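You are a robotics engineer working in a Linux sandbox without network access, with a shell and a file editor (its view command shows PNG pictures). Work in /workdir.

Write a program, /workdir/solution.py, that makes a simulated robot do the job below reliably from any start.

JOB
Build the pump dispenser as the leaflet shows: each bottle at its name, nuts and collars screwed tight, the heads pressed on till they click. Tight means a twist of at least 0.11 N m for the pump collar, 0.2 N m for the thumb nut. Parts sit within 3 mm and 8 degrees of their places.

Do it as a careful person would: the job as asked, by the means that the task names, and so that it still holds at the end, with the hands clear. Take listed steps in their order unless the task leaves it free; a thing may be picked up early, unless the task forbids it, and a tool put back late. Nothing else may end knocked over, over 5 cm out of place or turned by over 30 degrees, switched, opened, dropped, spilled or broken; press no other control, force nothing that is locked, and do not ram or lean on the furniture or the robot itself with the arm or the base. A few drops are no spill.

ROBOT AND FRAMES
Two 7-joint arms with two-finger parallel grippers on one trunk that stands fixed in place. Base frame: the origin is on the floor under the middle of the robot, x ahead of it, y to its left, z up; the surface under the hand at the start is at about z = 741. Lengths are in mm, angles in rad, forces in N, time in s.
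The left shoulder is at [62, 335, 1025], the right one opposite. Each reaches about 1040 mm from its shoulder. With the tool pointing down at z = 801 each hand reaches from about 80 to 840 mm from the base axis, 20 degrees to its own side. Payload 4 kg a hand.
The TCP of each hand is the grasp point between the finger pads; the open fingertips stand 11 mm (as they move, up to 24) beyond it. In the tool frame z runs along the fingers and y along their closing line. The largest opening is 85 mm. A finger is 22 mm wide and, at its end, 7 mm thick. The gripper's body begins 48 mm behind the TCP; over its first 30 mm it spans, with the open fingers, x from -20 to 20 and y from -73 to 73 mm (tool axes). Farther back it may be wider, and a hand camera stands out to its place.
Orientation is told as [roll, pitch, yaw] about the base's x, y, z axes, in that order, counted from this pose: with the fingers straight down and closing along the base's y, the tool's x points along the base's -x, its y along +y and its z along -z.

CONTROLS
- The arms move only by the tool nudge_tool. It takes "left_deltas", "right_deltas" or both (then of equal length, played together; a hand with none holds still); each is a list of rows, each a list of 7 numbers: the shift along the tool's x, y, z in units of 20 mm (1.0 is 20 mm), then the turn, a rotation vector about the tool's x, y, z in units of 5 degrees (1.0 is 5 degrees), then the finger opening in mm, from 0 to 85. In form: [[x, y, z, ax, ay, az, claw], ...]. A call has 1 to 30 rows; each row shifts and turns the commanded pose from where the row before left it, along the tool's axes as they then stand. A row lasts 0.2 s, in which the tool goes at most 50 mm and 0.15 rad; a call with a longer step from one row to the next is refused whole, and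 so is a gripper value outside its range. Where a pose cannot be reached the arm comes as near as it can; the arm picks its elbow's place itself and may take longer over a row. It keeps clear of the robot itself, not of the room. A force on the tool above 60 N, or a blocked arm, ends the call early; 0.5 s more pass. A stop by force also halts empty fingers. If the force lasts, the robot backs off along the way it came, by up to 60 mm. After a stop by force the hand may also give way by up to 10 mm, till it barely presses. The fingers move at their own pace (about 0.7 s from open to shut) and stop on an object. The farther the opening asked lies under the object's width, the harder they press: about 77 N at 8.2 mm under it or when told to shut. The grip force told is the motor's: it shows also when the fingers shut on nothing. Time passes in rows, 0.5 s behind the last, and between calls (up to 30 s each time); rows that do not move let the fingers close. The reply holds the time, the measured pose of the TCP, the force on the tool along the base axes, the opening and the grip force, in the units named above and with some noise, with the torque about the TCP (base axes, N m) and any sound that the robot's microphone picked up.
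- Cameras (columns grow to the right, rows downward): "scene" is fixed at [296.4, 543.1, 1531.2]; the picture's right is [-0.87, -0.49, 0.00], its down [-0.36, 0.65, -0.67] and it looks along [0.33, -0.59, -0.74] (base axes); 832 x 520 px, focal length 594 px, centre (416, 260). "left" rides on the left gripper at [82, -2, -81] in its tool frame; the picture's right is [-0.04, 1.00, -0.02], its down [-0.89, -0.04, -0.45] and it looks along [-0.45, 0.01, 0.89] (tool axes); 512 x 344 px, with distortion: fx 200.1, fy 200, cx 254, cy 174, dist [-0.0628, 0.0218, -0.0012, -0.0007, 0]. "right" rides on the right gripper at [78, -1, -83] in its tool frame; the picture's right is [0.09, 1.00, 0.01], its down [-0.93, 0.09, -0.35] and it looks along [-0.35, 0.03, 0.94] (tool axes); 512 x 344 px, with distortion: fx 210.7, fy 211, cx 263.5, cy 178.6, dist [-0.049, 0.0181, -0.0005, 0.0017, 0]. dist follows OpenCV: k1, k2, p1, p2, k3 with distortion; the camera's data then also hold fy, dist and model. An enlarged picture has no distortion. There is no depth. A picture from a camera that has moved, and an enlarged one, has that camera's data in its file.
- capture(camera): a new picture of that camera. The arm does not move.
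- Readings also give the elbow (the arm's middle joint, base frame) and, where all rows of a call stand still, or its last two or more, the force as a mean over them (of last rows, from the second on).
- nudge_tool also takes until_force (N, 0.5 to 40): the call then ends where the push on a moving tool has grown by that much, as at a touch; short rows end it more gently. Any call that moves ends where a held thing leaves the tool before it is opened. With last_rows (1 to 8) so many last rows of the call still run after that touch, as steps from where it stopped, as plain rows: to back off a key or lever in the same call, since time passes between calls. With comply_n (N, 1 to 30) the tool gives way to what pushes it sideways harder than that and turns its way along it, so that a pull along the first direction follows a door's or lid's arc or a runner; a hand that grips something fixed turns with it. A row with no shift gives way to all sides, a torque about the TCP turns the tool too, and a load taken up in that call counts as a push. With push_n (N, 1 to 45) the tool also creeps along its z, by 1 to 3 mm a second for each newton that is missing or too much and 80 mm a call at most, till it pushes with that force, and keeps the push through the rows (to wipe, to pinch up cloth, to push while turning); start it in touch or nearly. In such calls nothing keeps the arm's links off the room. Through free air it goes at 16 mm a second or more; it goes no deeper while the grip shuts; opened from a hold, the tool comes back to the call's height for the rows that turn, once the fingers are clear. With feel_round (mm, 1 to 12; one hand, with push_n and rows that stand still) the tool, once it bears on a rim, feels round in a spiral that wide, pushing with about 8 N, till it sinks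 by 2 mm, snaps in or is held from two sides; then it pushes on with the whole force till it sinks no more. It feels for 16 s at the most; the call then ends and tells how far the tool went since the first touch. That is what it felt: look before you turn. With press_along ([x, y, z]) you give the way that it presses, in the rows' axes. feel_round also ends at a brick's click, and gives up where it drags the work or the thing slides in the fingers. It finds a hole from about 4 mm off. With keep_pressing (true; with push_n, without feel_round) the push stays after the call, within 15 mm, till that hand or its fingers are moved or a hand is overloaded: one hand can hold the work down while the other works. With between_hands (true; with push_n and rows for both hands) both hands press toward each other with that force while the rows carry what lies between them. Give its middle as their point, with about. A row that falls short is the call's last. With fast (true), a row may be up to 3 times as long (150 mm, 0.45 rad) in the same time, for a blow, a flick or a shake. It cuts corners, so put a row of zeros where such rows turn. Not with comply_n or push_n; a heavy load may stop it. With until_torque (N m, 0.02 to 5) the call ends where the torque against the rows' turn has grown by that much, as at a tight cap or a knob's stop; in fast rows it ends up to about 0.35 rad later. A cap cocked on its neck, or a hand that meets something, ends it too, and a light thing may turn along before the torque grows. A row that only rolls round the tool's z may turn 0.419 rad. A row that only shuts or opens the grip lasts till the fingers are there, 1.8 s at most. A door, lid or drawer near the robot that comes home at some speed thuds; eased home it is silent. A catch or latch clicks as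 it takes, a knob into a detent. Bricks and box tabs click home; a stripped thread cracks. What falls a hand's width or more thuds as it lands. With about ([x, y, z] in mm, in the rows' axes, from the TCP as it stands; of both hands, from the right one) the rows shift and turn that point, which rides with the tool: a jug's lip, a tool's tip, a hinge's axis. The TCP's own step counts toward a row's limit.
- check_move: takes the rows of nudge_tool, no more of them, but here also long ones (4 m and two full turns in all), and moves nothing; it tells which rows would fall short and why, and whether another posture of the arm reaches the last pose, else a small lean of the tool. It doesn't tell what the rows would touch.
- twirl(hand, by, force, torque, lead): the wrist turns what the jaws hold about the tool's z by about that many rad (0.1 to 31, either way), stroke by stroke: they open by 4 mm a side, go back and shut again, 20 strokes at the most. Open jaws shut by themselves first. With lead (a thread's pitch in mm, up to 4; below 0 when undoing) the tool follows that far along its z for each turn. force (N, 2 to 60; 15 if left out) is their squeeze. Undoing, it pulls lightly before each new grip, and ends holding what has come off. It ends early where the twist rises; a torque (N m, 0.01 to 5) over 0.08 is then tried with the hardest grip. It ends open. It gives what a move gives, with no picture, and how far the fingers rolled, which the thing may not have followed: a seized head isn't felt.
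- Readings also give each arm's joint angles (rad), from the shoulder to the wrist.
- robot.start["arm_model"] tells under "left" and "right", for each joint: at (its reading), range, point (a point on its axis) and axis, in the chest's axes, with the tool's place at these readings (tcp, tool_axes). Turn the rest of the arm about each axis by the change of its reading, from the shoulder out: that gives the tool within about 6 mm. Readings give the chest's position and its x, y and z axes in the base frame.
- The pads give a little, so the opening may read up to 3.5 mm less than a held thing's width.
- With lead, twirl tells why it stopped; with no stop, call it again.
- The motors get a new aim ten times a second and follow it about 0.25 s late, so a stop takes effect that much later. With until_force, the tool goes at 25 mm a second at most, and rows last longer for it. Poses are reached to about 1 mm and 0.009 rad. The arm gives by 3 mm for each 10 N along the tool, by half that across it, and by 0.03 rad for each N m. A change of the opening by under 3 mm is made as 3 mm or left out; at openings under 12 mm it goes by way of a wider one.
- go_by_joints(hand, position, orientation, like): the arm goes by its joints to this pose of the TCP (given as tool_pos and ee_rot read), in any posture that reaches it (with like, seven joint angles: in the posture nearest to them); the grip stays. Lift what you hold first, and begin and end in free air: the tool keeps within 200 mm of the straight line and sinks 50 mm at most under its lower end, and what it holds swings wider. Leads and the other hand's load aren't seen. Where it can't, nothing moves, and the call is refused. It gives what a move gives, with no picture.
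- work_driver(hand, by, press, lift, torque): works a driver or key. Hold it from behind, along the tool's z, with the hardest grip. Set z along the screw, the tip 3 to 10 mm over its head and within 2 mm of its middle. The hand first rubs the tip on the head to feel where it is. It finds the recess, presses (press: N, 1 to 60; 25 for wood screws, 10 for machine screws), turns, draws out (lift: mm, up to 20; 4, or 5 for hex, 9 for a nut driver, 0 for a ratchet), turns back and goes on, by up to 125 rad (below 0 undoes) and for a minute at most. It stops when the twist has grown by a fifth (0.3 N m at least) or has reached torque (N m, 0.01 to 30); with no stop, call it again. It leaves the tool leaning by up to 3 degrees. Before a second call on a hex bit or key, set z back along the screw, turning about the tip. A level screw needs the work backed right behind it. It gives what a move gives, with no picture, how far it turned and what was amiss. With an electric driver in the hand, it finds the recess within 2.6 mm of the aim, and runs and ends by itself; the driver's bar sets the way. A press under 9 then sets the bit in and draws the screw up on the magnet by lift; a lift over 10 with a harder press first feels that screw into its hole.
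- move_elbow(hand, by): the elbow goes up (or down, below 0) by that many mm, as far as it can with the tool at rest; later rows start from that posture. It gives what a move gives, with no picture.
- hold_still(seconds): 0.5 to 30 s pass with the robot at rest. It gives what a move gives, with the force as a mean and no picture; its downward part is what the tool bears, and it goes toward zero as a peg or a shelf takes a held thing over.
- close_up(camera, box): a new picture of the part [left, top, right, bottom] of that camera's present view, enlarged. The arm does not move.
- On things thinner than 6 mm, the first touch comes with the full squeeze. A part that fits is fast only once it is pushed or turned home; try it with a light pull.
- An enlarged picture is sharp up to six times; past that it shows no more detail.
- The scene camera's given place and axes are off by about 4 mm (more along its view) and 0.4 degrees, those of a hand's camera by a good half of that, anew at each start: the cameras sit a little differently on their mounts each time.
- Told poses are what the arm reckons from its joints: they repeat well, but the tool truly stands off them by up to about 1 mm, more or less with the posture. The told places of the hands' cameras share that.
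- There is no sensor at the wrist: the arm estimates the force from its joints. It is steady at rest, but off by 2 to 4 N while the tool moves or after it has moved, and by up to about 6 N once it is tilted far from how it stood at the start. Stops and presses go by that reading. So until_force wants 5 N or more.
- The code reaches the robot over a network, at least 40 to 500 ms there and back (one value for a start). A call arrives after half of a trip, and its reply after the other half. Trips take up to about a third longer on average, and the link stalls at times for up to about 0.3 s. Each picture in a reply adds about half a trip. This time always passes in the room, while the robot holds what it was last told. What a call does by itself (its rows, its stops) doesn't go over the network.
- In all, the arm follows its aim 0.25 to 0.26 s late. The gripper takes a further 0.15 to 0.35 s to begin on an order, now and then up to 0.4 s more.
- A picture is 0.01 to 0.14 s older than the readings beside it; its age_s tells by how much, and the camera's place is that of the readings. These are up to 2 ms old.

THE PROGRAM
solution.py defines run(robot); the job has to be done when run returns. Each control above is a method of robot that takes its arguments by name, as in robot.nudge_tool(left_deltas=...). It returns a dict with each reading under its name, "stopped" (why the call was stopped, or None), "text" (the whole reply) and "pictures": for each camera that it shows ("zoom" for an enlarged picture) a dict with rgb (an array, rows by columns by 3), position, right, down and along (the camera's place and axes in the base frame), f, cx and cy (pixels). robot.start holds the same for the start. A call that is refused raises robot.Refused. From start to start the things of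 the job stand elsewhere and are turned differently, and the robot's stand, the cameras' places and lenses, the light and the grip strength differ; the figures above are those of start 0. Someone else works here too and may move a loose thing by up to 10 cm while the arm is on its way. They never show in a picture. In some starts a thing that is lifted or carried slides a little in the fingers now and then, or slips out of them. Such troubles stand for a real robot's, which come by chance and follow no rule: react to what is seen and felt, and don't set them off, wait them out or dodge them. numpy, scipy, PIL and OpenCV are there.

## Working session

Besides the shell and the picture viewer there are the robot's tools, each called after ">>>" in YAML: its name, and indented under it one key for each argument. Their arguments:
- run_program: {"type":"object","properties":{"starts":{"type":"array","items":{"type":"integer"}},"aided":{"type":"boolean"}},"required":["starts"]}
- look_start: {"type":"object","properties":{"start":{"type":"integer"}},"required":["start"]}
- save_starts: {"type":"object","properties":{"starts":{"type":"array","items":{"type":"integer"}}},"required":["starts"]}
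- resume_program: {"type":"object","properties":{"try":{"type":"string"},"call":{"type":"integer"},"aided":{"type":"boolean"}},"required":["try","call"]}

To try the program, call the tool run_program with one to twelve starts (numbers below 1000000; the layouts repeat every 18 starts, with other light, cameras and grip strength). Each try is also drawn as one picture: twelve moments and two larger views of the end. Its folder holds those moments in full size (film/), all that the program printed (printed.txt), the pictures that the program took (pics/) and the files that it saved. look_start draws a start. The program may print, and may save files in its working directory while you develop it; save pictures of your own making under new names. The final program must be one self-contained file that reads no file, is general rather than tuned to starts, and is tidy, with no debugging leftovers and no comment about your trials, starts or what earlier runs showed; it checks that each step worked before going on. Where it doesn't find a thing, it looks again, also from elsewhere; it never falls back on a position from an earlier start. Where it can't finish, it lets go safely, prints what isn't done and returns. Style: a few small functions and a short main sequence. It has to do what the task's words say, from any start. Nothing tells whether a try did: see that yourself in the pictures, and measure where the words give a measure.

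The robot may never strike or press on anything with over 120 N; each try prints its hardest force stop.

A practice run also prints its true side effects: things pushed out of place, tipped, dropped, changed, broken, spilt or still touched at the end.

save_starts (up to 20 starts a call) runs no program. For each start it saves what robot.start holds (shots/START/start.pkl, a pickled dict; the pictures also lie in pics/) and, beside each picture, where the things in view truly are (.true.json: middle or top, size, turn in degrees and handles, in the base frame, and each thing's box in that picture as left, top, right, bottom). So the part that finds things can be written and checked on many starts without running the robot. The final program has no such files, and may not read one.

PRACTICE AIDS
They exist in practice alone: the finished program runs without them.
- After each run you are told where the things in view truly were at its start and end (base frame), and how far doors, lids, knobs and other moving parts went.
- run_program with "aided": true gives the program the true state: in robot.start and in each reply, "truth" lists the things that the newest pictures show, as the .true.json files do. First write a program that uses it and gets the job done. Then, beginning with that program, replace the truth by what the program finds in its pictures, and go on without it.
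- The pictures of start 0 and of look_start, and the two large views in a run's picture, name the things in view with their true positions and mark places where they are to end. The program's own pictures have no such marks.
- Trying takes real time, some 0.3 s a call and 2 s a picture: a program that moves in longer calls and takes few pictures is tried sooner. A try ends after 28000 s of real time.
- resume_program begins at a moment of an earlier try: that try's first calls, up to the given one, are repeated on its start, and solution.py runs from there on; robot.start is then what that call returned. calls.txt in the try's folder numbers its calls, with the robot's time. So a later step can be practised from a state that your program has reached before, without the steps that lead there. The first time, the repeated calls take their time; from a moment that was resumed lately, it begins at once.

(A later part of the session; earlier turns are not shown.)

```bash
cd /workdir && cat src/f_arm.py src/g_plan.py
```

```text
# ---------------------------------------------------------------- the arms

UPPER_ARM, FOREARM, WRIST, REACH = 420.8, 314.3, 309.5, 729


def glide(start, goal, step, winding=0):
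    """The poses, one for each row, on the straight way to a goal, with `winding` more turns about the tool's z."""
    change = inverse(start) @ goal
    swing = np.cross((0, 0, 1), change[:3, 2])
    swing = unit(swing) * np.arctan2(length(swing), change[2, 2])
    twist = turn_of(frame(turn=-swing) @ change)[2] + 2 * np.pi * winding
    rows = int(np.ceil(max(1, length(change[:3, 3]) / step, np.hypot(length(swing), twist) / 0.14)))
    return [start @ frame(change[:3, 3] * t, swing * t) @ frame(turn=(0, 0, twist * t))
            for t in np.arange(1, rows + 1) / rows]


class Arm:
    """One arm with its gripper and camera. `load` is the thing that it holds, posed in the tool frame."""

    def __init__(self, robot, side):
        self.robot, self.side, self.sign = robot, side, 1 if side == "left" else -1
        self.shoulder = np.array([60, 330 * self.sign, 1025])
        self.home = hand_pose((400, 480 * self.sign, 1030), 0)
        self.claw, self.load, self.clicked, self.mount_error, self.surveys = 85, None, False, np.eye(4), 0
        self.read(robot.start)
        self.lens = robot.start["pictures"][side]
        self.mount = inverse(self.pose) @ View(self.lens, self.mount_error).told

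    def read(self, reply):
        self.pose = frame(reply[self.side + "_tool_pos"],
                          Rotation.from_euler("xyz", reply[self.side + "_ee_rot"]).as_rotvec()) @ np.diag([-1, 1, -1, 1])
        self.width, self.push = reply[self.side + "_gripper_width"], reply[self.side + "_force"][2]
        self.clicked = "snap" in reply["text"] or self.clicked
        self.twist, self.roll = reply[self.side + "_moment"][2], self.sign * reply[self.side + "_joint angles"][6]
        return reply

    @property
    def held(self):
        return self.load.posed(self.pose @ self.load.pose)

    @property
    def grips(self):
        return self.load is not None and -4.5 < self.width - width_of(self.load) < 3

    def posture(self, poses):
        """For tool poses, with the elbow up: the wrist's distance from the shoulder, its bend and its roll."""
        wrist = poses[..., :3, 3] - WRIST * poses[..., :3, 2] - self.shoulder
        reach, way = length(wrist), unit(wrist)
        angle = np.arccos(np.clip((FOREARM ** 2 + reach ** 2 - UPPER_ARM ** 2) / (2 * FOREARM * reach), -1, 1))[..., None]
        forearm = way * np.cos(angle) - unit((0, 0, 1) - way * way[..., 2:]) * np.sin(angle)
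        x, y, z = np.einsum("...i,...ij->j...", forearm, poses[..., :3, :3])
        return reach, np.arccos(np.clip(z, -1, 1)), -np.arctan2(y, x)

    def strain(self, poses):
        """How awkward tool poses are: 0 if easy, infinite if out of reach."""
        reach, bend, roll = self.posture(poses)
        strain = (np.maximum(reach - 690, 0) / 40) ** 2 + (roll / 2.5) ** 2 + (np.maximum(0.6 - bend, 0) / 0.3) ** 2
        return np.where((reach > REACH) | (reach < 280) | (bend > 1.97), np.inf, strain)

    def within_reach(self, pose):
        """The pose, drawn in on its level as far as is needed to reach it."""
        inward = unit((self.shoulder - pose[:3, 3]) * (1, 1, 0))
        tries = np.repeat([pose], 50, 0)
        tries[:, :3, 3] += np.outer(np.arange(50) * 5, inward)
        return tries[np.isfinite(self.strain(tries)).argmax()]

    def winding(self, goal):
        """The whole turns to add on the way to a goal so that the wrist keeps off its stops."""
        rolls = np.unwrap(self.posture(np.array([self.pose] + glide(self.pose, goal, 40)))[2])
        roll = self.roll + rolls[-1] - rolls[0]
        return -int(np.sign(roll)) if abs(roll) > max(np.pi, abs(self.roll) + 0.2) else 0

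    def play(self, poses, wait=0, **stops):
        """Goes through the poses and rests for `wait` rows. Gives the last reply."""
        steps = [inverse(a) @ b for a, b in zip([self.pose] + poses, poses)] + [np.eye(4)] * wait
        rows = [np.r_[step[:3, 3] / 20, np.degrees(turn_of(step)) / 5, self.claw].tolist() for step in steps]
        for first in range(0, len(rows), 30):
            reply = self.read(self.robot.nudge_tool(**{self.side + "_deltas": rows[first:first + 30]}, **stops))
            if self.load and not self.grips:
                raise Trouble(f"the {self.load.kind} is no longer held")
            if reply["stopped"]:
                if not stops:
                    raise Trouble(reply["stopped"])
                break
        return reply

    def move(self, goal, step=20, wait=0, **stops):
        return self.play(glide(self.pose, goal, step, self.winding(goal)), wait, **stops)

    def nudge(self, down=0.0, turn=0.0):
        """Shifts and turns the arm's aim, also where the tool cannot follow."""
        return self.move(raised(self.pose, -down) @ frame(turn=(0, 0, turn)), 4, wait=1)

    def settle(self, goal):
        """Takes up what the joints' friction has left of the way to a goal."""
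        for _ in range(2):
            if length(goal[:3, 3] - self.pose[:3, 3]) > 0.5 or length(turn_of(inverse(goal) @ self.pose)) > 0.006:
                self.move(goal, 10, wait=2)

    def feel_to(self, goal, force=6):
        """Goes gently towards a goal. Tells whether it touched something."""
        self.clicked = False
        return bool(self.move(goal, 4, until_force=force)["stopped"])

    def feel_round(self):
        """Feels round on a rim for the hole, and goes down into it."""
        self.play([], wait=2, push_n=10, feel_round=4, press_along=(-self.pose[2, :3]).tolist())

    def bear_down(self, force):
        """Presses harder step by step, up to a force or a click."""
        for _ in range(10):
            if self.push < force and not self.clicked:
                self.nudge(down=4)

    def ease_off(self):
        for _ in range(15):
            if self.push > 8:
                self.nudge(down=-max(self.push / 4, 3))

    def open(self, opening):
        self.claw, self.load = opening, None
        self.play([], wait=1)

    def shut(self):
        self.claw = 0
        self.play([], wait=1)

    def twirl(self, **how):
        reply = self.read(self.robot.twirl(hand=self.side, **how))
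        self.claw = min(self.width, 85)
        return reply

    def look(self, spot=None, field=None, at_load=False):
        """The whole view of the camera, or an enlarged one that is `field` mm high round a spot."""
        if spot is None:
            picture = self.robot.capture(camera=self.side)["pictures"][self.side]
        else:
            picture = self.robot.close_up(camera=self.side, box=self.box_round(spot, field))["pictures"]["zoom"]
        view = View(picture, self.mount_error)
        for low, high in hand_boxes(min(self.width, 85))[:5]:
            margin = np.sign(high - low) * 2.5
            view.hide(apply(self.pose, list(itertools.product(*zip(low - margin * (1, 0.4, 1), high + margin)))))
        return view.without([self.held]) if self.load and not at_load else view

    def box_round(self, spot, field):
        local = apply(inverse(self.pose @ self.mount), spot)
        flat, size = local[:2] / local[2], np.array(np.shape(self.lens["rgb"])[1::-1])
        flat *= 1 + self.lens["dist"][0] * (flat @ flat) + self.lens["dist"][1] * (flat @ flat) ** 2
        half = size / 2 * np.clip(field * self.lens["f"] / local[2] / size[1], 1 / 6, 0.8)
        middle = np.clip(flat * self.lens["f"] + (self.lens["cx"], self.lens["cy"]), half, size - half)
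        return [int(value) for value in np.r_[middle - half, middle + half]]


# ---------------------------------------------------------------- planning

SPARE = 16  # how much wider than a part the fingers open
Plan = namedtuple("Plan", "arm grip goal")


class Bench:
    """What is known of the room: the arms, the table, the things by name, and the seats of the fitted ones."""

    def __init__(self, robot):
        self.robot, self.arms = robot, [Arm(robot, side) for side in ("left", "right")]
        self.things, self.seats, self.missing, self.failed = {}, {}, set(), []
        self.table, self.scale, self.bar_rest, self.in_hand = 760.0, 1.0, None, None

    def others(self, *names):
        return [thing for name, thing in self.things.items() if name not in (*names, *self.missing, self.in_hand)]

    @property
    def anchor(self):
        """The name of what shows best where the stand is."""
        return "bar 1" if "bar 1" in self.seats else "stand"

    def seat(self, kind, place, above=0.0):
        return self.things["stand"].pose @ frame(np.multiply((place, 0, PARTS[kind].seat + above), self.scale))

    def goals(self, kind, place):
        return [self.seat(kind, place, PARTS[kind].stroke) @ upright((0, 0, 0), yaw)
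                for yaw in np.radians(PARTS[kind].turns)]

    def found(self, name, thing):
        self.things[name] = thing
        self.missing.discard(name)

    def fitted(self, name, thing):
        self.things[name], self.seats[name] = thing, inverse(self.things["stand"].pose) @ thing.pose

    def move_stand(self, pose):
        pose = upright((*pose[:2, 3], self.table), heading(pose[:, 0]))
        for name, seat in [("stand", np.eye(4)), *self.seats.items()]:
            self.things[name] = self.things[name].posed(pose @ seat)

    def gaps(self, poses, points, others, floor=0.0):
        """For each tool pose, how far the points that ride with the tool keep from the things and the table."""
        points = points @ np.transpose(poses, (0, 2, 1))[:, :3, :3] + np.array(poses)[:, None, :3, 3]
        return np.min([points[..., 2].min(1) - self.table - floor] + [thing.gap(points) for thing in others], 0)


def cheapest(options, costs, extra):
    """The option whose cost and extra cost are least together, or None."""
    best, least = None, np.inf
    for number in np.argsort(costs):
        if costs[number] >= least - 0.2:
            break
        cost = costs[number] + extra(options[number])
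        if cost < least:
            best, least = options[number], cost
    return best


def crowding(bench, pose, opening, others):
    """How tight it is for the hand to come down to a pose: 0 with room to spare, infinite if it would touch."""
    gap = bench.gaps([raised(pose, z) for z in (0, 15, 40)], hand_points(opening), others).min()
    repeats = sum(length(apply(inverse(pose) @ tried, (40, 0, 0)) - (40, 0, 0)) < 25 for tried in bench.failed)
    return (max(7 - gap, 0) / 4) ** 2 + 1.5 * repeats if gap > 0.4 else np.inf


def easiest(bench, choices, opening, others):
    """Of some pairs of an arm and a pose, the best to work in."""
    choice = cheapest(choices, [arm.strain(pose) for arm, pose in choices],
                      lambda choice: crowding(bench, choice[1], opening, others))
    if choice is None:
        raise Trouble("no hand can get there")
    return choice


def direct_plan(bench, thing, goals, others):
    """The best arm, grip and goal to take a thing to one of the goals in one go, or None."""
    (grips, shallow), opening = all_grips(thing.kind, thing.scale), width_of(thing) + SPARE
    poses = np.array([thing.pose, *goals])[:, None] @ grips
    tilts = np.arccos(np.clip(-poses[..., 2, 2], -1, 1))
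    lowest = np.einsum("...i,bci->...bci", poses[..., 2, :3], hand_boxes(opening)).min(-2).sum(-1).min(-1)
    awkward = np.where((lowest + poses[..., 2, 3] > bench.table) & (tilts < 1.2), (tilts / 0.6) ** 2, np.inf)
    lifted = raised(poses, PARTS[thing.kind].entry + 15)
    strains = np.array([(arm.strain(poses) + arm.strain(lifted) + awkward) / 2 for arm in bench.arms])
    costs = strains[:, :1] + strains[:, 1:] + shallow / 2
    options = np.argwhere(np.isfinite(costs))
    tight = lru_cache(None)(lambda where, grip: crowding(bench, poses[where, grip], opening, others))

    def extra(option):
        at_start = tight(0, option[2])
        return at_start if np.isinf(at_start) else at_start + tight(option[1] + 1, option[2])

    best = cheapest(options, costs[tuple(options.T)], extra)
    return None if best is None else Plan(bench.arms[best[0]], grips[best[2]], goals[best[1]])


def free_spot(bench, others):
    """A clear spot on the table, within easy reach of both arms."""
    spots = np.mgrid[420:620:10, -260:260:10, 0:1].reshape(3, -1).T + (0, 0, bench.table)
    room = np.min([thing.gap(spots[:, None] + (0, 0, 5), 90) for thing in others], 0)
    room = np.minimum(room, length(spots - bench.bar_rest) - 80)
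    return spots[(room - 0.2 * length(spots[:, :2] - (520, 0))).argmax()]


def plan_for(bench, name, goals):
    """How to take a thing to one of the goals or, if no grip allows that, to a better rest on the table first."""
    thing, others = bench.things[name], bench.others(name)
    plan = (thing.stands or thing.kind == "pump") and direct_plan(bench, thing, goals, others)
    if plan:
        return plan, True
    spot = free_spot(bench, others)
    for rest, spread in itertools.product(PARTS[thing.kind].rests, (1, 3)):
        handy = np.pi if rest[0] else heading(goals[0][:, 0])
        stops = [at_rest(thing, rest, spot, handy + 0.5 * step).pose for step in range(-spread, spread + 1)]
        plan = direct_plan(bench, thing, stops, others)
        if plan:
            return plan, False
    raise Trouble(f"no hand can take the {name}")


def carried_points(arm):
    points = hand_points(round(min(max(arm.width, arm.claw), 85)))
    return np.vstack([points, arm.load.point(skin(arm.load.kind))]) if arm.load else points


def route(bench, arm, goal):
    """A short way to the goal on which the hand and its load keep well clear of everything."""
    points, others, winding = carried_points(arm), bench.others(), arm.winding(goal)
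    ends = np.array([arm.pose, goal])
    end_gaps = bench.gaps(ends, points, others, 12)

    def corner(pose, rise, back):
        return arm.within_reach(shifted(pose, (-back, 0, ends[:, 2, 3].max() + rise - pose[2, 3])))

    def way(corners, step):
        legs = zip([arm.pose] + corners, corners + [goal], [0, winding, 0] if corners else [winding])
        return [pose for start, end, turns in legs for pose in glide(start, end, step, turns) + [end]]

    def risk(corners):
        poses = np.array(way(corners, 12))
        wanted = np.minimum((end_gaps + 0.15 * length(poses[:, None, :3, 3] - ends[:, :3, 3])).min(1) - 1, 22)
        gaps = bench.gaps(poses, points, others, 12)
        return (np.maximum(wanted - gaps, 0) ** 2).sum() / 200 if gaps.min() > min(3, end_gaps.min() - 1) else np.inf

    options = [[]] + [[corner(arm.pose, rise, first), corner(goal, rise, second)]
                      for rise in (0, 25, 50, 85, 120, 160, 210) for first in (0, 90) for second in (0, 90)]
    lengths = [length(np.diff([pose[:3, 3] for pose in [arm.pose, *corners, goal]], axis=0)).sum() for corners in options]
    corners = cheapest(options, np.divide(lengths, 300), risk)
    if corners is None:
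        raise Trouble("there is no clear way for the hand")
    return way(corners, 35)


def go(bench, arm, goal, wait=0):
    """Takes a hand to a pose. The other one gets out of the way first, unless it steadies the stand."""
    for other in bench.arms:
        if other is not arm and "hand" not in bench.things and length((other.pose - other.home)[:3, 3]) > 20:
            other.play(route(bench, other, other.home))
    arm.play(route(bench, arm, goal), wait)


def stepped_back(pose, by=32):
    """The pose, shifted on its level so that the camera sees what was under the fingers."""
    return shifted(pose, -by * unit(pose[:3, 0] * (1, 1, 0)))


def lookout(bench, arm, pose, rise):
    """A clear pose at least `rise` above the given one, from which the camera looks past the fingers at that."""
    poses = [arm.within_reach(stepped_back(raised(pose, rise + more))) for more in range(0, 160, 10)]
    return poses[np.minimum(bench.gaps(poses, carried_points(arm), bench.others()), 10).argmax()]


def screwing_poses(thing):
    return np.array([upright(thing.at) @ grip_on(thing, side, 0, 2) for side in np.radians(ANY)])


def steadying_pose(bench, arm, work):
    """Shut fingertips on the stand's corner on the arm's side, leaning away from a hand that turns above `work`."""
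    corner, tip = bench.things["stand"].point((-124 * arm.sign, -27, 14)), fingertip(0)
    poses = [hand_pose(corner, yaw, tilt) @ frame(turn=(0, 0, spin))
             for yaw in np.radians(ANY) for tilt in (0.6, 0.75, 0.9, 1.05) for spin in np.radians(ANY[::2])]
    poses = np.array([shifted(pose, corner - tips[tips[:, 2] < tips[:, 2].min() + 1].mean(0)) for pose in poses
                      for tips in [apply(pose, list(itertools.product((-11, 11), (-7, 7), [tip])))]])
    wrists = arm.sign * (poses[:, 1, 3] - WRIST * poses[:, 1, 2] - work.at[1])
    room = Thing("twirl", upright(work.at), 1.0).gap(np.array([apply(pose, hand_points(0)[::4]) for pose in poses]), 70)

    def tightness(pose):
        gap = bench.gaps([raised(pose, 12) @ frame((0, 0, -back)) for back in (0, 30, 60)], hand_points(0),
                         bench.others(), 14).min()
        gap = min(gap, bench.gaps([pose], hand_points(0), bench.others("stand"))[0])
        return (max(11 - gap, 0) / 4) ** 2 if gap > 2 else np.inf

    pose = cheapest(poses, arm.strain(poses) + ((70 - room) / 20) ** 2 + np.maximum(250 - wrists, 0) / 80, tightness)
    if pose is None:
        raise Trouble("there is no room to steady the stand")
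    return pose


def overreach(bench, poses):
    """For poses of the stand, by how much its threads lie beyond an upright hand's reach. Each arm has its end."""
    wrists = [(x * bench.scale, 0, z * bench.scale + WRIST) for places, z in ((POSTS, 175), (POCKETS, 192)) for x in places]
    left, right = (length(np.array([apply(pose, wrists) for pose in poses]) - arm.shoulder) for arm in bench.arms)
    return np.c_[left[:, (0, 2)], right[:, (1, 4)], np.minimum(left, right)].max(1) - REACH


def better_stand_pose(bench):
    """The least move that brings the stand within reach without pushing other things."""
    stand, loose = bench.things["stand"], bench.others("stand", "leaflet", *bench.seats)
    moves = np.array(list(itertools.product(range(-160, 1, 4), range(-48, 49, 8), range(-24, 25, 3))))
    poses = [upright(stand.at + (x, y, 0), stand.yaw + np.radians(yaw)) for x, y, yaw in moves]
    costs = length(moves * (1, 1, 1.5)) / 10 + np.where(overreach(bench, poses) > -10, np.inf, 0)
    points = np.vstack([thing.point(skin(thing.kind)) for thing in loose] + [(0, 0, 0)])

    def pushing(pose):
        return max(12 - min(stand.posed(step).gap(points) for step in glide(stand.pose, pose, 15)), 0) / 3

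    pose = cheapest(poses, costs, pushing)
    if pose is None:
        raise Trouble("the stand is too far away")
    return pose
```

```bash
cd /workdir && cat src/h_look.py src/i_steps.py
```

```text
# ---------------------------------------------------------------- keeping track of things

# for the left hand: place, yaw and tilt
STATIONS = [((470, 260, 1020), 2.3, -0.1), ((560, 120, 1010), 1.3, 0), ((640, 60, 1020), 0.45, 0.55),
            ((730, 110, 1020), 0.2, 0.6), ((720, 250, 1020), 0.1, 0.6), ((660, 400, 1010), -0.1, 0.5),
            ((480, 330, 1000), 0, 0.4), ((490, 130, 990), 0.2, 0.4), ((620, 240, 1000), -1.7, 0)]
LIKELY, SURE = 0.3, 0.42  # the share of a thing's edges that has to be found from afar, and from close by


def survey(bench, arm):
    """Pictures of one half of the table, each time from somewhat other places."""
    arm.claw, views = 85, []
    drift = np.multiply((30, 40, 0), np.sin(arm.surveys * np.array([-2, 1, 0])))
    for (x, y, z), yaw, tilt in STATIONS:
        go(bench, arm, arm.within_reach(hand_pose((x, y * arm.sign, z) + drift, -yaw * arm.sign, tilt)), wait=5)
        views.append(arm.look())
    arm.surveys += 1
    return views


def find_parts(bench, views):
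    """Finds the parts as they are laid out. Where two are seen at one spot, the one that fits better counts."""
    seen, chosen = [], []
    for kind, foot in (("bar", 11), ("pump", 12), ("bottle", 0), ("nut", 0), ("collar", 0), ("head", 0)):
        sample = Thing("pump top" if kind == "pump" else kind, upright((0, 0, bench.table + foot * bench.scale)), bench.scale)
        taken = bench.others() + [thing for thing, share in seen if share > 0.48]
        seen += [(thing._replace(kind=kind), share) for thing, share in find(sample, views, 9, taken)]
    for thing, share in sorted(seen, key=lambda pair: -pair[1]):
        wanted = sum(other.kind == thing.kind for other in chosen) < len(PARTS[thing.kind].places)
        if share > LIKELY and wanted and not any(overlap(thing, other) for other in chosen):
            chosen.append(thing)
    for kind in PARTS:
        things = sorted((thing for thing in chosen if thing.kind == kind), key=lambda thing: -thing.at[1])
        numbers = bottle_numbers(bench, views, things) if kind == "bottle" else range(len(things))
        for number, thing in zip(numbers, things):
            bench.found(f"{kind} {number + 1}", thing)


def bottle_numbers(bench, views, bottles):
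    """For each bottle, the number of the name tag on the stand that has its colour."""
    tags = [colour(views, bench.things["stand"].point(outline(tag._replace(half_x=16.5, half_y=3.5), 2.0)[0]))
            for tag in TAGS]
    tones = [colour(facing(views, bottle), bottle.point(outline(block(18, 15, 93), 2.0)[0])) for bottle in bottles]
    return min(itertools.permutations(range(3), len(bottles)),
               key=lambda order: sum(length(unit(tags[number]) - unit(tone)) for number, tone in zip(order, tones)))


def take_stock(bench):
    """Looks over the table with both hands, calibrates their cameras, and finds everything."""
    views, marks = [], np.empty((0, 3))
    for arm in bench.arms:
        own = survey(bench, arm)
        arm.mount_error, shared = calibrate(own)
        for view in own:
            view.pose = view.told @ arm.mount_error
        views, marks = views + own, np.vstack([marks, shared])
    stand, share = find_stand(views)
    if share < SURE:
        raise Trouble("the stand is not to be seen")
    bench.table, bench.scale = stand.at[2], stand.scale
    parts = {name: stand._replace(kind=kind) for name, kind, _ in STEPS}
    bench.things = {"stand": stand, "leaflet": find_leaflet(marks[marks[:, 2] > bench.table + 15]), **parts}
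    bench.missing = set(parts)
    find_parts(bench, views)
    if any(bench.things[name].kind in ("bottle", "bar", "pump") for name in bench.missing):
        raise Trouble("not to be seen: " + ", ".join(sorted(bench.missing)))
    first, middle, last = (bench.things[f"pump {number}"].at for number in (1, 2, 3))
    bench.things["rack"] = Thing("rack", upright((*middle[:2], bench.table), heading(last - first)), bench.scale)
    bench.bar_rest = bench.things["bar 1"].at


def find_fitted(bench, views):
    """Finds the stand anew, and sees whether the missing fitted parts are on it."""
    old = bench.things[bench.anchor]
    seen, share = best_of(find(old, views, 3, bench.others("stand", *bench.seats), level=True))
    if share > LIKELY:
        seen = seen.turned(np.pi * (np.cos(seen.yaw - old.yaw) < 0))
        bench.move_stand(seen.pose @ inverse(old.pose) @ bench.things["stand"].pose)
        bench.missing -= {"stand", bench.anchor}
        for name in bench.missing & set(bench.seats):
            thing = bench.things[name]
            if recognise(thing, facing(views, thing), 2, 4, bench.others(), level=True)[1] > LIKELY:
                bench.found(name, thing)
            else:
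                del bench.seats[name]


def likeliest(bench, views, name, dismissed=()):
    """Where a missing part seems to be, and the share of its edges: anywhere on the table, where it was, or in place."""
    thing, others = bench.things[name], bench.others()
    place = PARTS[thing.kind].places[int(name[-1]) - 1]
    seen = [recognise(guess, facing(views, guess), 2, 30, others)
            for guess in (thing, thing.posed(bench.goals(thing.kind, place)[0]))
            if not any(overlap(guess, other) for other in dismissed)]
    views = [view.without(bench.others("leaflet")) for view in views]
    for rest in PARTS[thing.kind].rests:
        seen += find(at_rest(thing, rest, (0, 0, bench.table)), views, 4, [bench.things["leaflet"], *dismissed])
    return best_of(seen)


def track_down(bench, arm, views, name):
    """Takes enlarged pictures, from three sides, of what looks like a missing part, until it is found."""
    dismissed = []
    for _ in range(3):
        suspect, share = likeliest(bench, views, name, dismissed)
        if share < 0.25:
            return
        closer = []
        for view in facing(views, suspect, bench.others(), 3):
            go(bench, arm, view.told @ inverse(arm.mount), wait=5)
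            closer.append(arm.look(suspect.face, suspect.span + 70))
        seen, share = likeliest(bench, closer, name, dismissed) if closer else (None, 0.0)
        if share > SURE:
            return bench.found(name, seen)
        dismissed.append(suspect)


def search(bench):
    """Looks over the table again, with the empty hands, for what is not where it was."""
    for arm in sorted(bench.arms, key=lambda arm: -length((arm.pose - arm.home)[:3, 3])):
        if bench.missing and not arm.load:
            views = survey(bench, arm)
            if bench.missing & {"stand", *bench.seats}:
                find_fitted(bench, views)
            for name in sorted(bench.missing - {"stand", *bench.seats}):
                track_down(bench, arm, views, name)
    if bench.missing:
        raise Trouble("not to be seen: " + ", ".join(sorted(bench.missing)))


def glance(bench, arm, name):
    """Takes a close look at a thing and notes where it is, if it is seen. A fitted part tells where the stand is."""
    thing, fitted = bench.things[name], name == "stand" or name in bench.seats
    view = arm.look(thing.face, thing.span + 35)
    seen, share = recognise(thing, [view], 8, 10, bench.others(name), level=fitted)
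    if share > SURE and fitted:
        move = seen.pose @ inverse(thing.pose) if name == bench.anchor else frame(seen.at - thing.at)
        bench.move_stand(move @ bench.things["stand"].pose)
    elif share > SURE:
        bench.things[name] = seen
    return share > SURE


def inspect(bench, arm, name):
    if not glance(bench, arm, name):
        bench.missing.add(name)
        raise Trouble(f"the {name} is not where it was")
    return bench.things[name]


def check_hold(arm):
    """Looks at the load and notes how it lies between the fingers, where it may have slid and swung."""
    view = arm.look(arm.held.face, arm.held.span + 45, at_load=True)
    pads = arm.pose @ frame((0, 0, 10))
    swung = [arm.held.posed(pads @ frame(turn=(0, swing, 0)) @ inverse(pads) @ arm.held.pose)
             for swing in np.radians(np.arange(-12, 13, 1.5))]
    guess = best_guess(swung, np.mgrid[-8:9, 0:1, -8:9].reshape(3, -1).T @ pads[:3, :3].T, [view])
    kept, kept_share = fit(arm.held, [view], (0.5, 0.5, 0.5, 0.3, 0.5, 0.3, 0), 1.2, axes=pads)
    slid, slid_share = fit(guess, [view], (4, 0.5, 4, 0.3, 4, 0.3, 0), 1.5, axes=pads)
    points = shown_edges(view, kept, ())[0]
    apart = length(np.cross(slid.point(points) - kept.point(points), unit(kept.point(points) - view.eye)))
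    has_slid = slid_share > kept_share + 0.1 and (apart > 1.2).sum() > len(points) / 3
    if max(kept_share, slid_share) > SURE:
        arm.load = arm.load.posed(inverse(arm.pose) @ (slid if has_slid else kept).pose)


# ---------------------------------------------------------------- handling

def reach_for(bench, arm, name, grip, opening):
    """Looks at a thing from close by, then lowers the open fingers round it."""
    arm.claw = opening
    go(bench, arm, lookout(bench, arm, bench.things[name].pose @ grip, 45), wait=4)
    pose = inspect(bench, arm, name).pose @ grip
    go(bench, arm, raised(pose, 30))
    arm.feel_to(pose, 10)
    if arm.pose[2, 3] > pose[2, 3] + 3:
        bench.failed.append(pose)
        raise Trouble(f"the fingers met something on their way to the {name}")
    arm.settle(pose)


def pick_up(bench, name, plan):
    arm = plan.arm
    reach_for(bench, arm, name, plan.grip, width_of(bench.things[name]) + SPARE)
    thing = bench.things[name]
    load = thing.posed(inverse(arm.pose) @ thing.pose)
    arm.shut()
    arm.load, bench.in_hand = load, name
    arm.play([], wait=1)
    arm.move(raised(arm.pose, PARTS[thing.kind].entry * thing.scale + 15), 10)


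def let_go(bench, arm):
    bench.in_hand = None
    arm.open(width_of(arm.load) + SPARE)
    arm.move(arm.within_reach(raised(arm.pose, 35)), 10)


def set_down(bench, arm, goal):
    go(bench, arm, raised(goal @ inverse(arm.load.pose), PARTS[arm.load.kind].entry * bench.scale + 15), wait=3)
    check_hold(arm)
    arm.feel_to(raised(goal @ inverse(arm.load.pose), -3))
    bench.things[bench.in_hand] = arm.load.posed(goal)
    let_go(bench, arm)


def fetch(bench, name, goals):
    """Picks a thing up so that it can be taken to one of the goals. Gives the plan for that."""
    for _ in range(5):
        plan, direct = plan_for(bench, name, goals)
        pick_up(bench, name, plan)
        if direct:
            return plan
        set_down(bench, plan.arm, plan.goal)
    raise Trouble(f"the {name} cannot be turned the right way")


def put_back(bench):
    for arm in bench.arms:
        if arm.load:
            set_down(bench, arm, bench.things[bench.in_hand].pose)


def draw_stand_near(bench):
    """Slides the stand, by a wall between its pockets, to where an upright hand reaches all its threads."""
    put_back(bench)
    search(bench)
    if overreach(bench, [bench.things["stand"].pose])[0] < 0:
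        return
    stand, goal = bench.things["stand"], better_stand_pose(bench)
    swept = [stand.posed(pose) for pose in glide(stand.pose, goal, 10)]
    for name, kind, _ in STEPS:
        thing = bench.things[name]
        if kind not in ("bar", "pump") and min(step.gap(thing.point(skin(kind))) for step in swept) < 10:
            spot = free_spot(bench, bench.others(name) + swept)
            plan = fetch(bench, name, [upright(spot, yaw) for yaw in np.radians(ANY[::2])])
            set_down(bench, plan.arm, plan.goal)
    grips = [hand_pose(np.multiply((x, 0, 22), stand.scale), way * np.pi / 2, way * tilt) @ frame((0, 0, -fingertip(13)))
             for x in (-30, 30) for way in (1, -1) for tilt in (0.45, 0.55)]
    arm, pose = easiest(bench, [(arm, stand.pose @ grip) for arm in bench.arms for grip in grips], 28,
                        bench.others("stand"))
    grip = inverse(stand.pose) @ pose
    reach_for(bench, arm, "stand", grip, 28)
    arm.shut()
    arm.move(goal @ grip, 5, wait=2)
    arm.settle(goal @ grip)
    bench.move_stand(arm.pose @ inverse(grip))
    arm.open(28)
    arm.move(raised(arm.pose, 30), 10)
    go(bench, arm, lookout(bench, arm, goal @ grip, 100), wait=4)
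    if overreach(bench, [inspect(bench, arm, "stand").pose])[0] > 0:
        raise Trouble("the stand is still too far away")


def insert(bench, arm, name, place, feel_round):
    """Lowers the held part into its place, aiming by the camera. A head is pressed home. Tells whether it got there."""
    kind, part = arm.load.kind, PARTS[arm.load.kind]
    pose = easiest(bench, [(arm, goal @ inverse(arm.load.pose)) for goal in bench.goals(kind, place)],
                   width_of(arm.load) + SPARE, bench.others())[1]
    seat, entry = inverse(bench.things["stand"].pose) @ pose @ arm.load.pose, part.entry * bench.scale
    over = shifted(raised(pose, entry + 12), -100 * (kind == "bar") * bench.things["stand"].pose[:3, 1])
    go(bench, arm, over if kind == "bottle" else arm.within_reach(stepped_back(over)), wait=4)
    check_hold(arm)
    inspect(bench, arm, bench.anchor)
    if part.base:
        glance(bench, arm, name.replace(kind, part.base))
    pose = bench.things["stand"].pose @ seat @ inverse(arm.load.pose)
    arm.move(raised(pose, entry + 7), 10, wait=2)
    arm.settle(raised(pose, entry + 7))
    arm.feel_to(raised(pose, -5), 8)
    if arm.pose[2, 3] > pose[2, 3] + 3.5:
        arm.bear_down(8)
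    if arm.pose[2, 3] > pose[2, 3] + (1 if kind == "head" else 3.5) and feel_round:
        arm.feel_round()
    if kind == "head":
        arm.bear_down(40 if feel_round else 22)
    there = arm.clicked if kind == "head" else arm.pose[2, 3] < pose[2, 3] + 3.5
    arm.ease_off()
    if there:
        seat = raised(seat, -part.stroke * bench.scale * (kind == "head"))
        bench.fitted(name, arm.load.posed(bench.things["stand"].pose @ seat))
        let_go(bench, arm)
    else:
        arm.move(raised(pose, entry + 12), 10)
    return there


def steady_stand(bench, arm, work):
    """Presses the shut fingers onto a corner of the stand, which would otherwise turn along with a thread."""
    pose = steadying_pose(bench, arm, work)
    arm.claw = 0
    go(bench, arm, raised(pose, 12) @ frame((0, 0, -60)))
    arm.move(raised(pose, 12), 15)
    bench.things["hand"] = Thing("hand", pose, 1.0)
    if not arm.feel_to(raised(pose, -30), 10) or abs(arm.pose[2, 3] - pose[2, 3]) > 8:
        raise Trouble("the hand found no hold on the stand")
    arm.bear_down(20)


def release_stand(bench):
    hand = bench.things.pop("hand", None)
    if hand:
        arm = min(bench.arms, key=lambda arm: length(arm.pose[:3, 3] - hand.at))
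        arm.ease_off()
        arm.move(raised(arm.pose, 15), 8)
        arm.move(arm.pose @ frame((0, 0, -60)), 15)


def tighten(arm):
    """Grips a thread and turns it on by small steps. Tells whether its twist rose beyond doubt."""
    opening, excess = arm.claw, 0.0
    arm.shut()
    for _ in range(30):
        if excess < 0.5:
            arm.nudge(turn=np.radians(1.5 if excess else 3))
            excess = max(excess + arm.twist - TIGHT, 0.0)
    arm.open(opening)
    return excess >= 0.5


def screw_down(bench, name, place):
    """Spins a nut or collar down its thread and tightens it, while the other hand steadies the stand."""
    thing, seat = bench.things[name], PARTS[bench.things[name].kind].seat * bench.scale
    lead, opening, poses = PITCHES[thing.kind] * thing.scale, width_of(thing) + SPARE, screwing_poses(thing)
    arm, helper = sorted(bench.arms, key=lambda arm: arm.strain(poses).min() + 9 * (arm.sign * place > 0))
    grip = inverse(thing.pose) @ easiest(bench, [(arm, pose) for pose in poses], opening, bench.others(name))[1]
    steady_stand(bench, helper, thing)
    reach_for(bench, arm, name, grip, opening)
    for _ in range(7):
        reply = arm.twirl(by=31, force=15, torque=0.08, lead=lead)
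        sunk = min(reply["fingers rolled"] / (2 * np.pi) * lead, bench.seats[name][2, 3] - seat)
        bench.fitted(name, thing.posed(raised(bench.things[name].pose, -sunk)))
        arm.move(bench.things[name].pose @ grip, wait=1)
        if reply["stopped"] and tighten(arm):
            break
    else:
        raise Trouble(f"the {name} does not get tight")
    arm.move(arm.within_reach(raised(arm.pose, 35)), 10)
    go(bench, arm, lookout(bench, arm, bench.things[name].pose @ grip, 50))
    release_stand(bench)
    inspect(bench, arm, bench.anchor)
    if inspect(bench, arm, name).at[2] > bench.table + seat + 0.5 * PARTS[thing.kind].stroke:
        raise Trouble(f"the {name} is tight before it is down")


def fit_part(bench, name, kind, place):
    search(bench)
    if name not in bench.seats:
        put_back(bench)
        plan = fetch(bench, name, bench.goals(kind, place))
        if not any(insert(bench, plan.arm, name, place, feel_round) for feel_round in (False, True, True)):
            bench.failed.append(plan.goal @ plan.grip)
            raise Trouble(f"the {name} does not go into its place")
        if kind not in PITCHES:
            go(bench, plan.arm, lookout(bench, plan.arm, plan.arm.pose, 10), wait=4)
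            inspect(bench, plan.arm, name)
    if kind in PITCHES:
        screw_down(bench, name, place)


def withdraw(bench):
    """Lifts the hands clear of the work. One that has lost its load opens first."""
    release_stand(bench)
    for arm in bench.arms:
        if arm.load and not arm.grips:
            bench.missing.add(bench.in_hand)
            let_go(bench, arm)
        elif arm.pose[2, 3] < bench.table + 220:
            arm.move(arm.within_reach(raised(arm.pose, 40 + (PARTS[arm.load.kind].entry if arm.load else 0))), 10)


def persist(bench, step, *details):
    """Does a step, starting it anew after each trouble. Tells whether it got done."""
    for attempt in range(7):
        try:
            if attempt:
                withdraw(bench)
            step(bench, *details)
            return True
        except (Trouble, bench.robot.Refused) as trouble:
            print(f"Trouble: {trouble}")
    return False


def park(bench):
    withdraw(bench)
    put_back(bench)
    for arm in bench.arms:
        arm.play(route(bench, arm, arm.home))


def run(robot):
    bench = Bench(robot)
    to_do = list(STEPS)
    if persist(bench, take_stock) and persist(bench, draw_stand_near):
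        while to_do and persist(bench, fit_part, *to_do[0]):
            to_do.pop(0)
    persist(bench, park)
    print("Not done: " + ", ".join(name for name, _, _ in to_do) if to_do else "The dispenser is built.")
```

```bash
cd /workdir && cat dev/build.sh dev/hooks.py dev/rp.py dev/ed.py dev/lib.py; ls runs | tail -20; ls dev
```

```text
#!/bin/bash
# build.sh final | dev [extra python line]
cd /workdir; cat src/*.py > solution.py
if [ "$1" != final ]; then cat dev/hooks.py >> solution.py; shift; for l in "$@"; do if [ -f "$l" ]; then cat "$l"; else echo "$l"; fi >> solution.py; done; fi
python3 -c "import ast;ast.parse(open('solution.py').read())" && wc -l solution.py


# ================= dev hooks =================
import pickle, time, os, traceback, sys
np.set_printoptions(precision=1, suppress=True, linewidth=200)
_D = dict(n=0, t=0.0, log=None, pic=0, truth=[], dir='.', bench=None, draw=True)
def LOG(*a):
    if 'nud' in _D: LOG('   nudges', *_D.pop('nud'))
    print('%4d %6.1f' % (_D['n'], _D['t']), *a, file=_D['log'], flush=True)
_print = print
MAX_TROUBLES = 4
def print(*a, **k):
    _print(*a, **k)
    if 'file' not in k and _D['log'] and _D['log'] is not sys.stdout: LOG('PRINT', *a)
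    if 'file' not in k and str(a[0]).startswith('Trouble'):
        _D['troubles'] = _D.get('troubles', 0) + 1
        if _D['troubles'] >= MAX_TROUBLES: raise EndOfTape('too many troubles')
class EndOfTape(BaseException): pass
def read_tape(path):
    out = []
    with open(path, 'rb') as f:
        while True:
            try: out.append(pickle.load(f))
            except Exception: return out
class Proxy:
    def __init__(s, robot, tape=None, upto=0):
        s._r, s._tape, s._upto = robot, tape, upto
        s.Refused = robot.Refused if robot else type('Refused', (Exception,), {})
        s.start = tape[0][2] if tape else robot.start
        s._f = open('tape.pkl', 'wb') if robot else None
        s._save('start', {}, s.start)
    def _save(s, name, kw, r):
        if s._f: pickle.dump((name, kw, r if isinstance(r, str) else dict(r)), s._f); s._f.flush()
    def __getattr__(s, name):
        def call(**kw):
            _D['n'] += 1
            if s._tape and _D['n'] <= s._upto:
                if _D['n'] >= len(s._tape): raise EndOfTape('end')
                nm, _, r = s._tape[_D['n']]
                if nm != name: raise EndOfTape('diverged at %d: %s vs %s' % (_D['n'], nm, name))
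            elif s._r is None: raise EndOfTape('upto')
            else:
                try: r = getattr(s._r, name)(**kw)
                except s.Refused as e: r = str(e)
            s._save(name, kw, r)
            if isinstance(r, str): LOG('REFUSED', name, r); raise s.Refused(r)
            _D['t'] = r.get('time_s', _D['t'])
            if r.get('truth') and r.get('pictures'): _D['truth'] = r['truth']; _jumps(r['truth'])
            if 'feel_round' in kw: LOG('   round', [l for l in r['text'].split('\n') if 'touch' in l or 'fe' in l[:30]])
            extra = [l[:110] for l in r['text'].split('\n') if 'heard' in l or 'reach' in l or 'short' in l]
            if name == 'twirl': LOG('   twirl', kw['torque'], 'rolled', r.get('fingers rolled'), 'z', r[kw['hand'] + '_tool_pos'][2], (r['stopped'] or '')[-50:], extra or '')
            elif extra or (r.get('stopped') and 'until_force' not in kw): LOG('   !', name, r.get('stopped'), extra)
            return r
        return call
def _jumps(T):
    known = _D.setdefault('known', []); b = _D['bench']
    hands = [a.held.middle for a in b.arms if a.load] if b else []
    for t in T:
        c = np.array(t['centre'])
        if any(length(c - h) < 25 for h in hands): continue
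        if not any(k['name'] == t['name'] and length(c - k['centre']) < 12 and abs(k['tilt'] - t['tilt']) < 10 for k in known):
            known.append(t)
            if sum(k['name'] == t['name'] for k in known) > {'dip': 3, 'pum': 3, 'thu': 2}.get(t['name'][:3], 1) and not (b and any(length(x.middle - c) < 16 and abs(np.degrees(x.lean) - t['tilt']) < 10 for x in b.things.values())):
                LOG('TRUTH', t['name'], t['centre'], 'yaw', t['yaw'], 'tilt', t['tilt'])
def _desc(x):
    if isinstance(x, Thing): return '%s@%s y%.1f l%.1f' % (x.kind, x.at if x.stands else x.middle, np.degrees(x.yaw if abs(x.pose[2, 2]) > .9 else heading(x.pose[:, 2])), np.degrees(x.lean))
    if isinstance(x, Plan): return '%s side%d tilt%d' % (x.arm.side, round(np.degrees(wrapped(heading(x.grip[:, 1]) + np.pi / 2))), round(np.degrees(np.arctan2(x.grip[2, 0], -x.grip[2, 2]))))
    if isinstance(x, Arm): return x.side
    if type(x) is tuple and len(x) == 2: return '%s %.2f' % (_desc(x[0]), x[1])
    if isinstance(x, (str, int, float, bool, np.bool_)): return str(x)
    return ''
def _trace(name, result=False):
    f = globals()[name]
    def g(*a, **k):
        if a and isinstance(a[0], Bench): _D['bench'] = a[0]
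        LOG(name.upper(), *filter(None, map(_desc, a)))
        r = f(*a, **k)
        if result: LOG('  ->', _desc(r))
        return r
    globals()[name] = g
def _overlay(view, things, others, label):
    if not _D['draw']: return
    im = (255 * (view.rgb / 255.) ** .75).astype('u1')[:, :, ::-1].copy()
    im[(view.open == 0) & (np.indices(view.open.shape).sum(0) % 6 == 0)] = (255, 0, 255)
    for t, col in zip(things, ((0, 0, 255), (0, 255, 0))):
        p, w = shown_edges(view, t, others)
        for u in view.project(t.point(p)): cv2.circle(im, tuple(int(v) for v in np.round(u)), 1, col, -1)
    cv2.putText(im, '%d %s' % (_D['n'], label), (4, 16), 0, .55, (255, 255, 0), 2)
    os.makedirs(_D['dir'] + '/dbg', exist_ok=True)
    cv2.imwrite(_D['dir'] + '/dbg/%04d_%s.jpg' % (_D['n'], label.split()[0] + '_' + things[0].kind), im)
_fit = fit
def fit(thing, views, freedom, reach=3.0, others=(), axes=None):
    r = _fit(thing, views, freedom, reach, others, axes)
    if axes is not None and len(views) == 1:
        if freedom[0] > 1: thing = _D['held']
        _D['held'] = thing
        d = inverse(axes) @ r[0].pose @ inverse(thing.pose) @ axes
        LOG('   hand', thing.kind, 'shift', d[:3, 3], 'turn', np.degrees(turn_of(d)), 'share %.2f' % r[1])
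        for t in _D['truth'] if freedom[0] > 1 else []:
            if length(np.array(t['centre']) - thing.middle) < 30 and {'pump': 'dip'}.get(thing.kind, thing.kind) in t['name']:
                LOG('      true in tool', apply(inverse(axes), t['centre']), 'yaw %d' % np.degrees(wrapped(np.radians(t['yaw']) - heading(axes[:, 0]))), 'tilt', t['tilt'])
        _overlay(views[0], [thing, r[0]], others, '%s %.2f' % ('slid' if freedom[0] > 1 else 'hand', r[1]))
    return r
_recognise = recognise
def recognise(guess, views, spread, swing, others=(), **k):
    r = _recognise(guess, views, spread, swing, others, **k)
    if len(views) == 1:
        LOG('   see', _desc(r[0]), 'moved', r[0].at - guess.at, '%.1f' % np.degrees(wrapped(r[0].yaw - guess.yaw)), 'share %.2f' % r[1])
        _overlay(views[0], [guess, r[0]], others, 'see %.2f' % r[1])
    return r
_find = find
def find(sample, *a, **k):
    r = _find(sample, *a, **k); LOG('   find', *['%s %.2f |' % (_desc(t), s) for t, s in sorted(r, key=lambda p: -p[1])[:4 if a[1] > 5 else 2]]); return r
_feel = Arm.feel_to
def _feel_to(s, goal, *a, **k):
    r = _feel(s, goal, *a, **k); LOG('   feel', r, 'off', s.pose[:3, 3] - goal[:3, 3], 'push', s.push); return r
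Arm.feel_to = _feel_to
_shut = Arm.shut
def _shut2(s): _shut(s); LOG('   shut', s.width, 'at', s.pose[:3, 3], 'roll %.1f' % s.roll)
Arm.shut = _shut2
_nudge = Arm.nudge
def _nudge2(s, down=0., turn=0.):
    r = _nudge(s, down, turn); _D.setdefault('nud', []).append('%.2f' % s.twist if turn else '[%+d z%.1f F%.0f%s]' % (down, s.pose[2, 3], s.push, ' SNAP' * ('snap' in r['text'])))
    return r
Arm.nudge = _nudge2
for _n in 'take_stock survey pick_up set_down draw_stand_near insert screw_down fit_part withdraw park steady_stand'.split():
    if _n in globals(): _trace(_n)
for _n in 'tighten likeliest'.split():
    if _n in globals(): _trace(_n, True)
_look = Arm.look
def _look2(s, *a, **k):
    v = _look(s, *a, **k); b = _D['bench']
    with open(_D['dir'] + '/looks.pkl', 'ab') as f:
        pickle.dump(dict(n=_D['n'], side=s.side, err=s.mount_error, pose=s.pose, width=s.width, load=s.load and tuple(s.load), args=a, kw=k,
                         things={n: tuple(t) for n, t in b.things.items()}, missing=set(b.missing), seats=dict(b.seats), table=b.table, truth=_D['truth']), f)
    return v
Arm.look = _look2
_run = run
def run(robot):
    _D['log'] = open('log.txt', 'w'); t0 = time.time()
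    tape = read_tape('/workdir/runs/%s/tape.pkl' % RESUME[0]) if RESUME else None
    try: _run(Proxy(robot, tape, RESUME[1] if RESUME else 0))
    except EndOfTape as e: LOG('CUT', e); _print('cut:', e)
    except BaseException: LOG(traceback.format_exc()); _print(traceback.format_exc()[-600:])
    LOG('END real %.0f' % (time.time() - t0))
def replay(folder, upto=10 ** 9, log=None, draw=False):
    _D.update(log=log or open(os.devnull, 'w'), dir='/tmp', n=0, draw=draw)
    try: _run(Proxy(None, read_tape('/workdir/runs/%s/tape.pkl' % folder), upto))
    except EndOfTape as e: _print('tape:', e)
    return _D['bench']
RESUME = None
import sys
exec(open('/workdir/solution.py').read())
t0=time.time(); bench=replay(sys.argv[1],int(sys.argv[2]),sys.stdout,True); print('cpu',time.time()-t0)
def sub(f,a,b):
    import glob
    f=glob.glob('/workdir/src/%s_*.py'%f)[0] if len(f)==1 else f
    s=open(f).read(); assert s.count(a)==1,(f,a,s.count(a)); open(f,'w').write(s.replace(a,b))
def cut(f,a,b,new):
    import glob
    f=glob.glob('/workdir/src/%s_*.py'%f)[0] if len(f)==1 else f
    s=open(f).read(); i=s.index(a); j=s.index(b,i+1) if b else len(s); open(f,'w').write(s[:i]+new+s[j:])
import glob,pickle,time,sys
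for _f in sorted(glob.glob('/workdir/src/*.py')): exec(compile(open(_f).read(),_f,'exec'))
np.set_printoptions(precision=2,suppress=True,linewidth=200)
def draw(view,things,k=1,others=(),col=(0,255,0)):
    im=cv2.resize((255*(view.rgb/255.)**.75).astype('u1')[:,:,::-1].copy(),None,fx=k,fy=k,interpolation=cv2.INTER_CUBIC)
    for t in things:
        p,w=shown_edges(view,t,others)
        for u in (view.project(t.point(p))+.5)*k-.5: cv2.circle(im,tuple(np.round(u).astype(int)),0,col,-1)
    return im
def tile(ims,cols,out='/tmp/a.png',k=1):
    h=max(i.shape[0] for i in ims); w=max(i.shape[1] for i in ims); M=np.zeros((h*((len(ims)+cols-1)//cols),w*cols,3),'u1')
    for n,i in enumerate(ims): M[n//cols*h:n//cols*h+i.shape[0],n%cols*w:n%cols*w+i.shape[1]]=i
    cv2.imwrite(out,cv2.resize(M,None,fx=k,fy=k,interpolation=cv2.INTER_AREA))
def mkview(c,e=np.eye(4)):
    v=View(c,e)
    for lo,hi in hand_boxes(c['width'])[:5]:
        m=np.sign(hi-lo)*3; v.hide(apply(c['tool'],list(itertools.product(*zip(lo-m,hi+m)))))
    return v
sys.path.insert(0,'/workdir/dev'); from tr import truth
NAMES={'stand':'stand','bottle':'bottle','bar':'bar','nut':'nut','pump':'dip','collar':'collar','head':'head','rack':'rack'}
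def true_things(T):
    k=[t for t in T if 'stand' in t['name']][0]['size'][0]/270; out=[]
    for t in T:
        kind=[a for a,b in NAMES.items() if b in t['name']][0]
        p=upright([*t['centre'][:2],t['centre'][2]-t['size'][2]/2],np.radians(t['yaw']))
        if kind=='head': p=p@frame((0,12.25*k,0))
        out.append(Thing(kind,p,k))
    return out
from tape import read_tape
class _Bot:
    def __init__(s,tape): s.start=tape[0][2]; s.reply=None
    def close_up(s,**k): return s.reply
    capture=close_up
def looks(folder,want=lambda L:True):
    """yields (L, arm, view) with the current code"""
    tape=read_tape(f'/workdir/runs/{folder}/tape.pkl'); bot=_Bot(tape); arms={s:Arm(bot,s) for s in('left','right')}
    for L in read_tape(f'/workdir/runs/{folder}/looks.pkl'):
        if not want(L): continue
        a=arms[L['side']]; a.mount_error,a.pose,a.width=L['err'],L['pose'],L['width']; a.load=L['load'] and Thing(*L['load']); bot.reply=tape[L['n']][2]
        L['things']={n:Thing(*t) for n,t in L['things'].items()}
        yield L,a,a.look(*L['args'],**L['kw'])
016_start11
017_start11
018_start11
019_start11
020_start11
021_start11
022_start11
023_start11
024_start11
025_start0
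025_start3
026_start0
026_start1
026_start2
026_start3
027_start1
027_start2
028_start1
029_start1
029_start4
an1.py
an2.py
an3.py
arm0.py
base0.py
build.sh
cal0.pkl
e1.py
e10.py
e11.py
e12.py
e13.py
e2.py
e3.py
e4.py
e5.py
e6.py
e7.py
e8.py
e9.py
ed.py
exp.sh
exp11.py
exp_base.py
geo0.pkl
geo0E.pkl
geo1.py
geo2.py
h1.py
h2.py
harvest.py
hooks.py
lib.py
look_hook.py
mkexp.py
mont.py
plan_view.py
rp.py
sim_fall.py
sim_plan.py
t1.py
t2.py
t3.py
t4.py
t5.py
tape.py
tr.py
x_oldreach.py
x_torque.py
```

```bash
cd /workdir && dev/build.sh dev && python3 dev/rp.py 027_start2 40 2>&1 | cut -c1-330 | tail -20; python3 dev/rp.py 029_start1 40 2>&1 | cut -c1-330 | tail -14
```

```text
1577 solution.py
   0    0.0 TAKE_STOCK
   0    0.0 SURVEY left
  19   39.1 SURVEY right
Traceback (most recent call last):
  File "/workdir/dev/rp.py", line 3, in <module>
    t0=time.time(); bench=replay(sys.argv[1],int(sys.argv[2]),sys.stdout,True); print('cpu',time.time()-t0)
                          ~~~~~~^^^^^^^^^^^^^^^^^^^^^^^^^^^^^^^^^^^^^^^^^^^^^^
  File "<string>", line 1574, in replay
  File "<string>", line 1422, in run
  File "<string>", line 1405, in persist
  File "<string>", line 1503, in g
  File "<string>", line 1091, in take_stock
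  File "<string>", line 1054, in find_parts
  File "<string>", line 1539, in find
  File "<string>", line 618, in find
TypeError: recognise() takes from 4 to 5 positional arguments but 6 were given
  19   36.7 SURVEY right
Traceback (most recent call last):
  File "/workdir/dev/rp.py", line 3, in <module>
    t0=time.time(); bench=replay(sys.argv[1],int(sys.argv[2]),sys.stdout,True); print('cpu',time.time()-t0)
                          ~~~~~~^^^^^^^^^^^^^^^^^^^^^^^^^^^^^^^^^^^^^^^^^^^^^^
  File "<string>", line 1574, in replay
  File "<string>", line 1422, in run
  File "<string>", line 1405, in persist
  File "<string>", line 1503, in g
  File "<string>", line 1091, in take_stock
  File "<string>", line 1054, in find_parts
  File "<string>", line 1539, in find
  File "<string>", line 618, in find
TypeError: recognise() takes from 4 to 5 positional arguments but 6 were given
```

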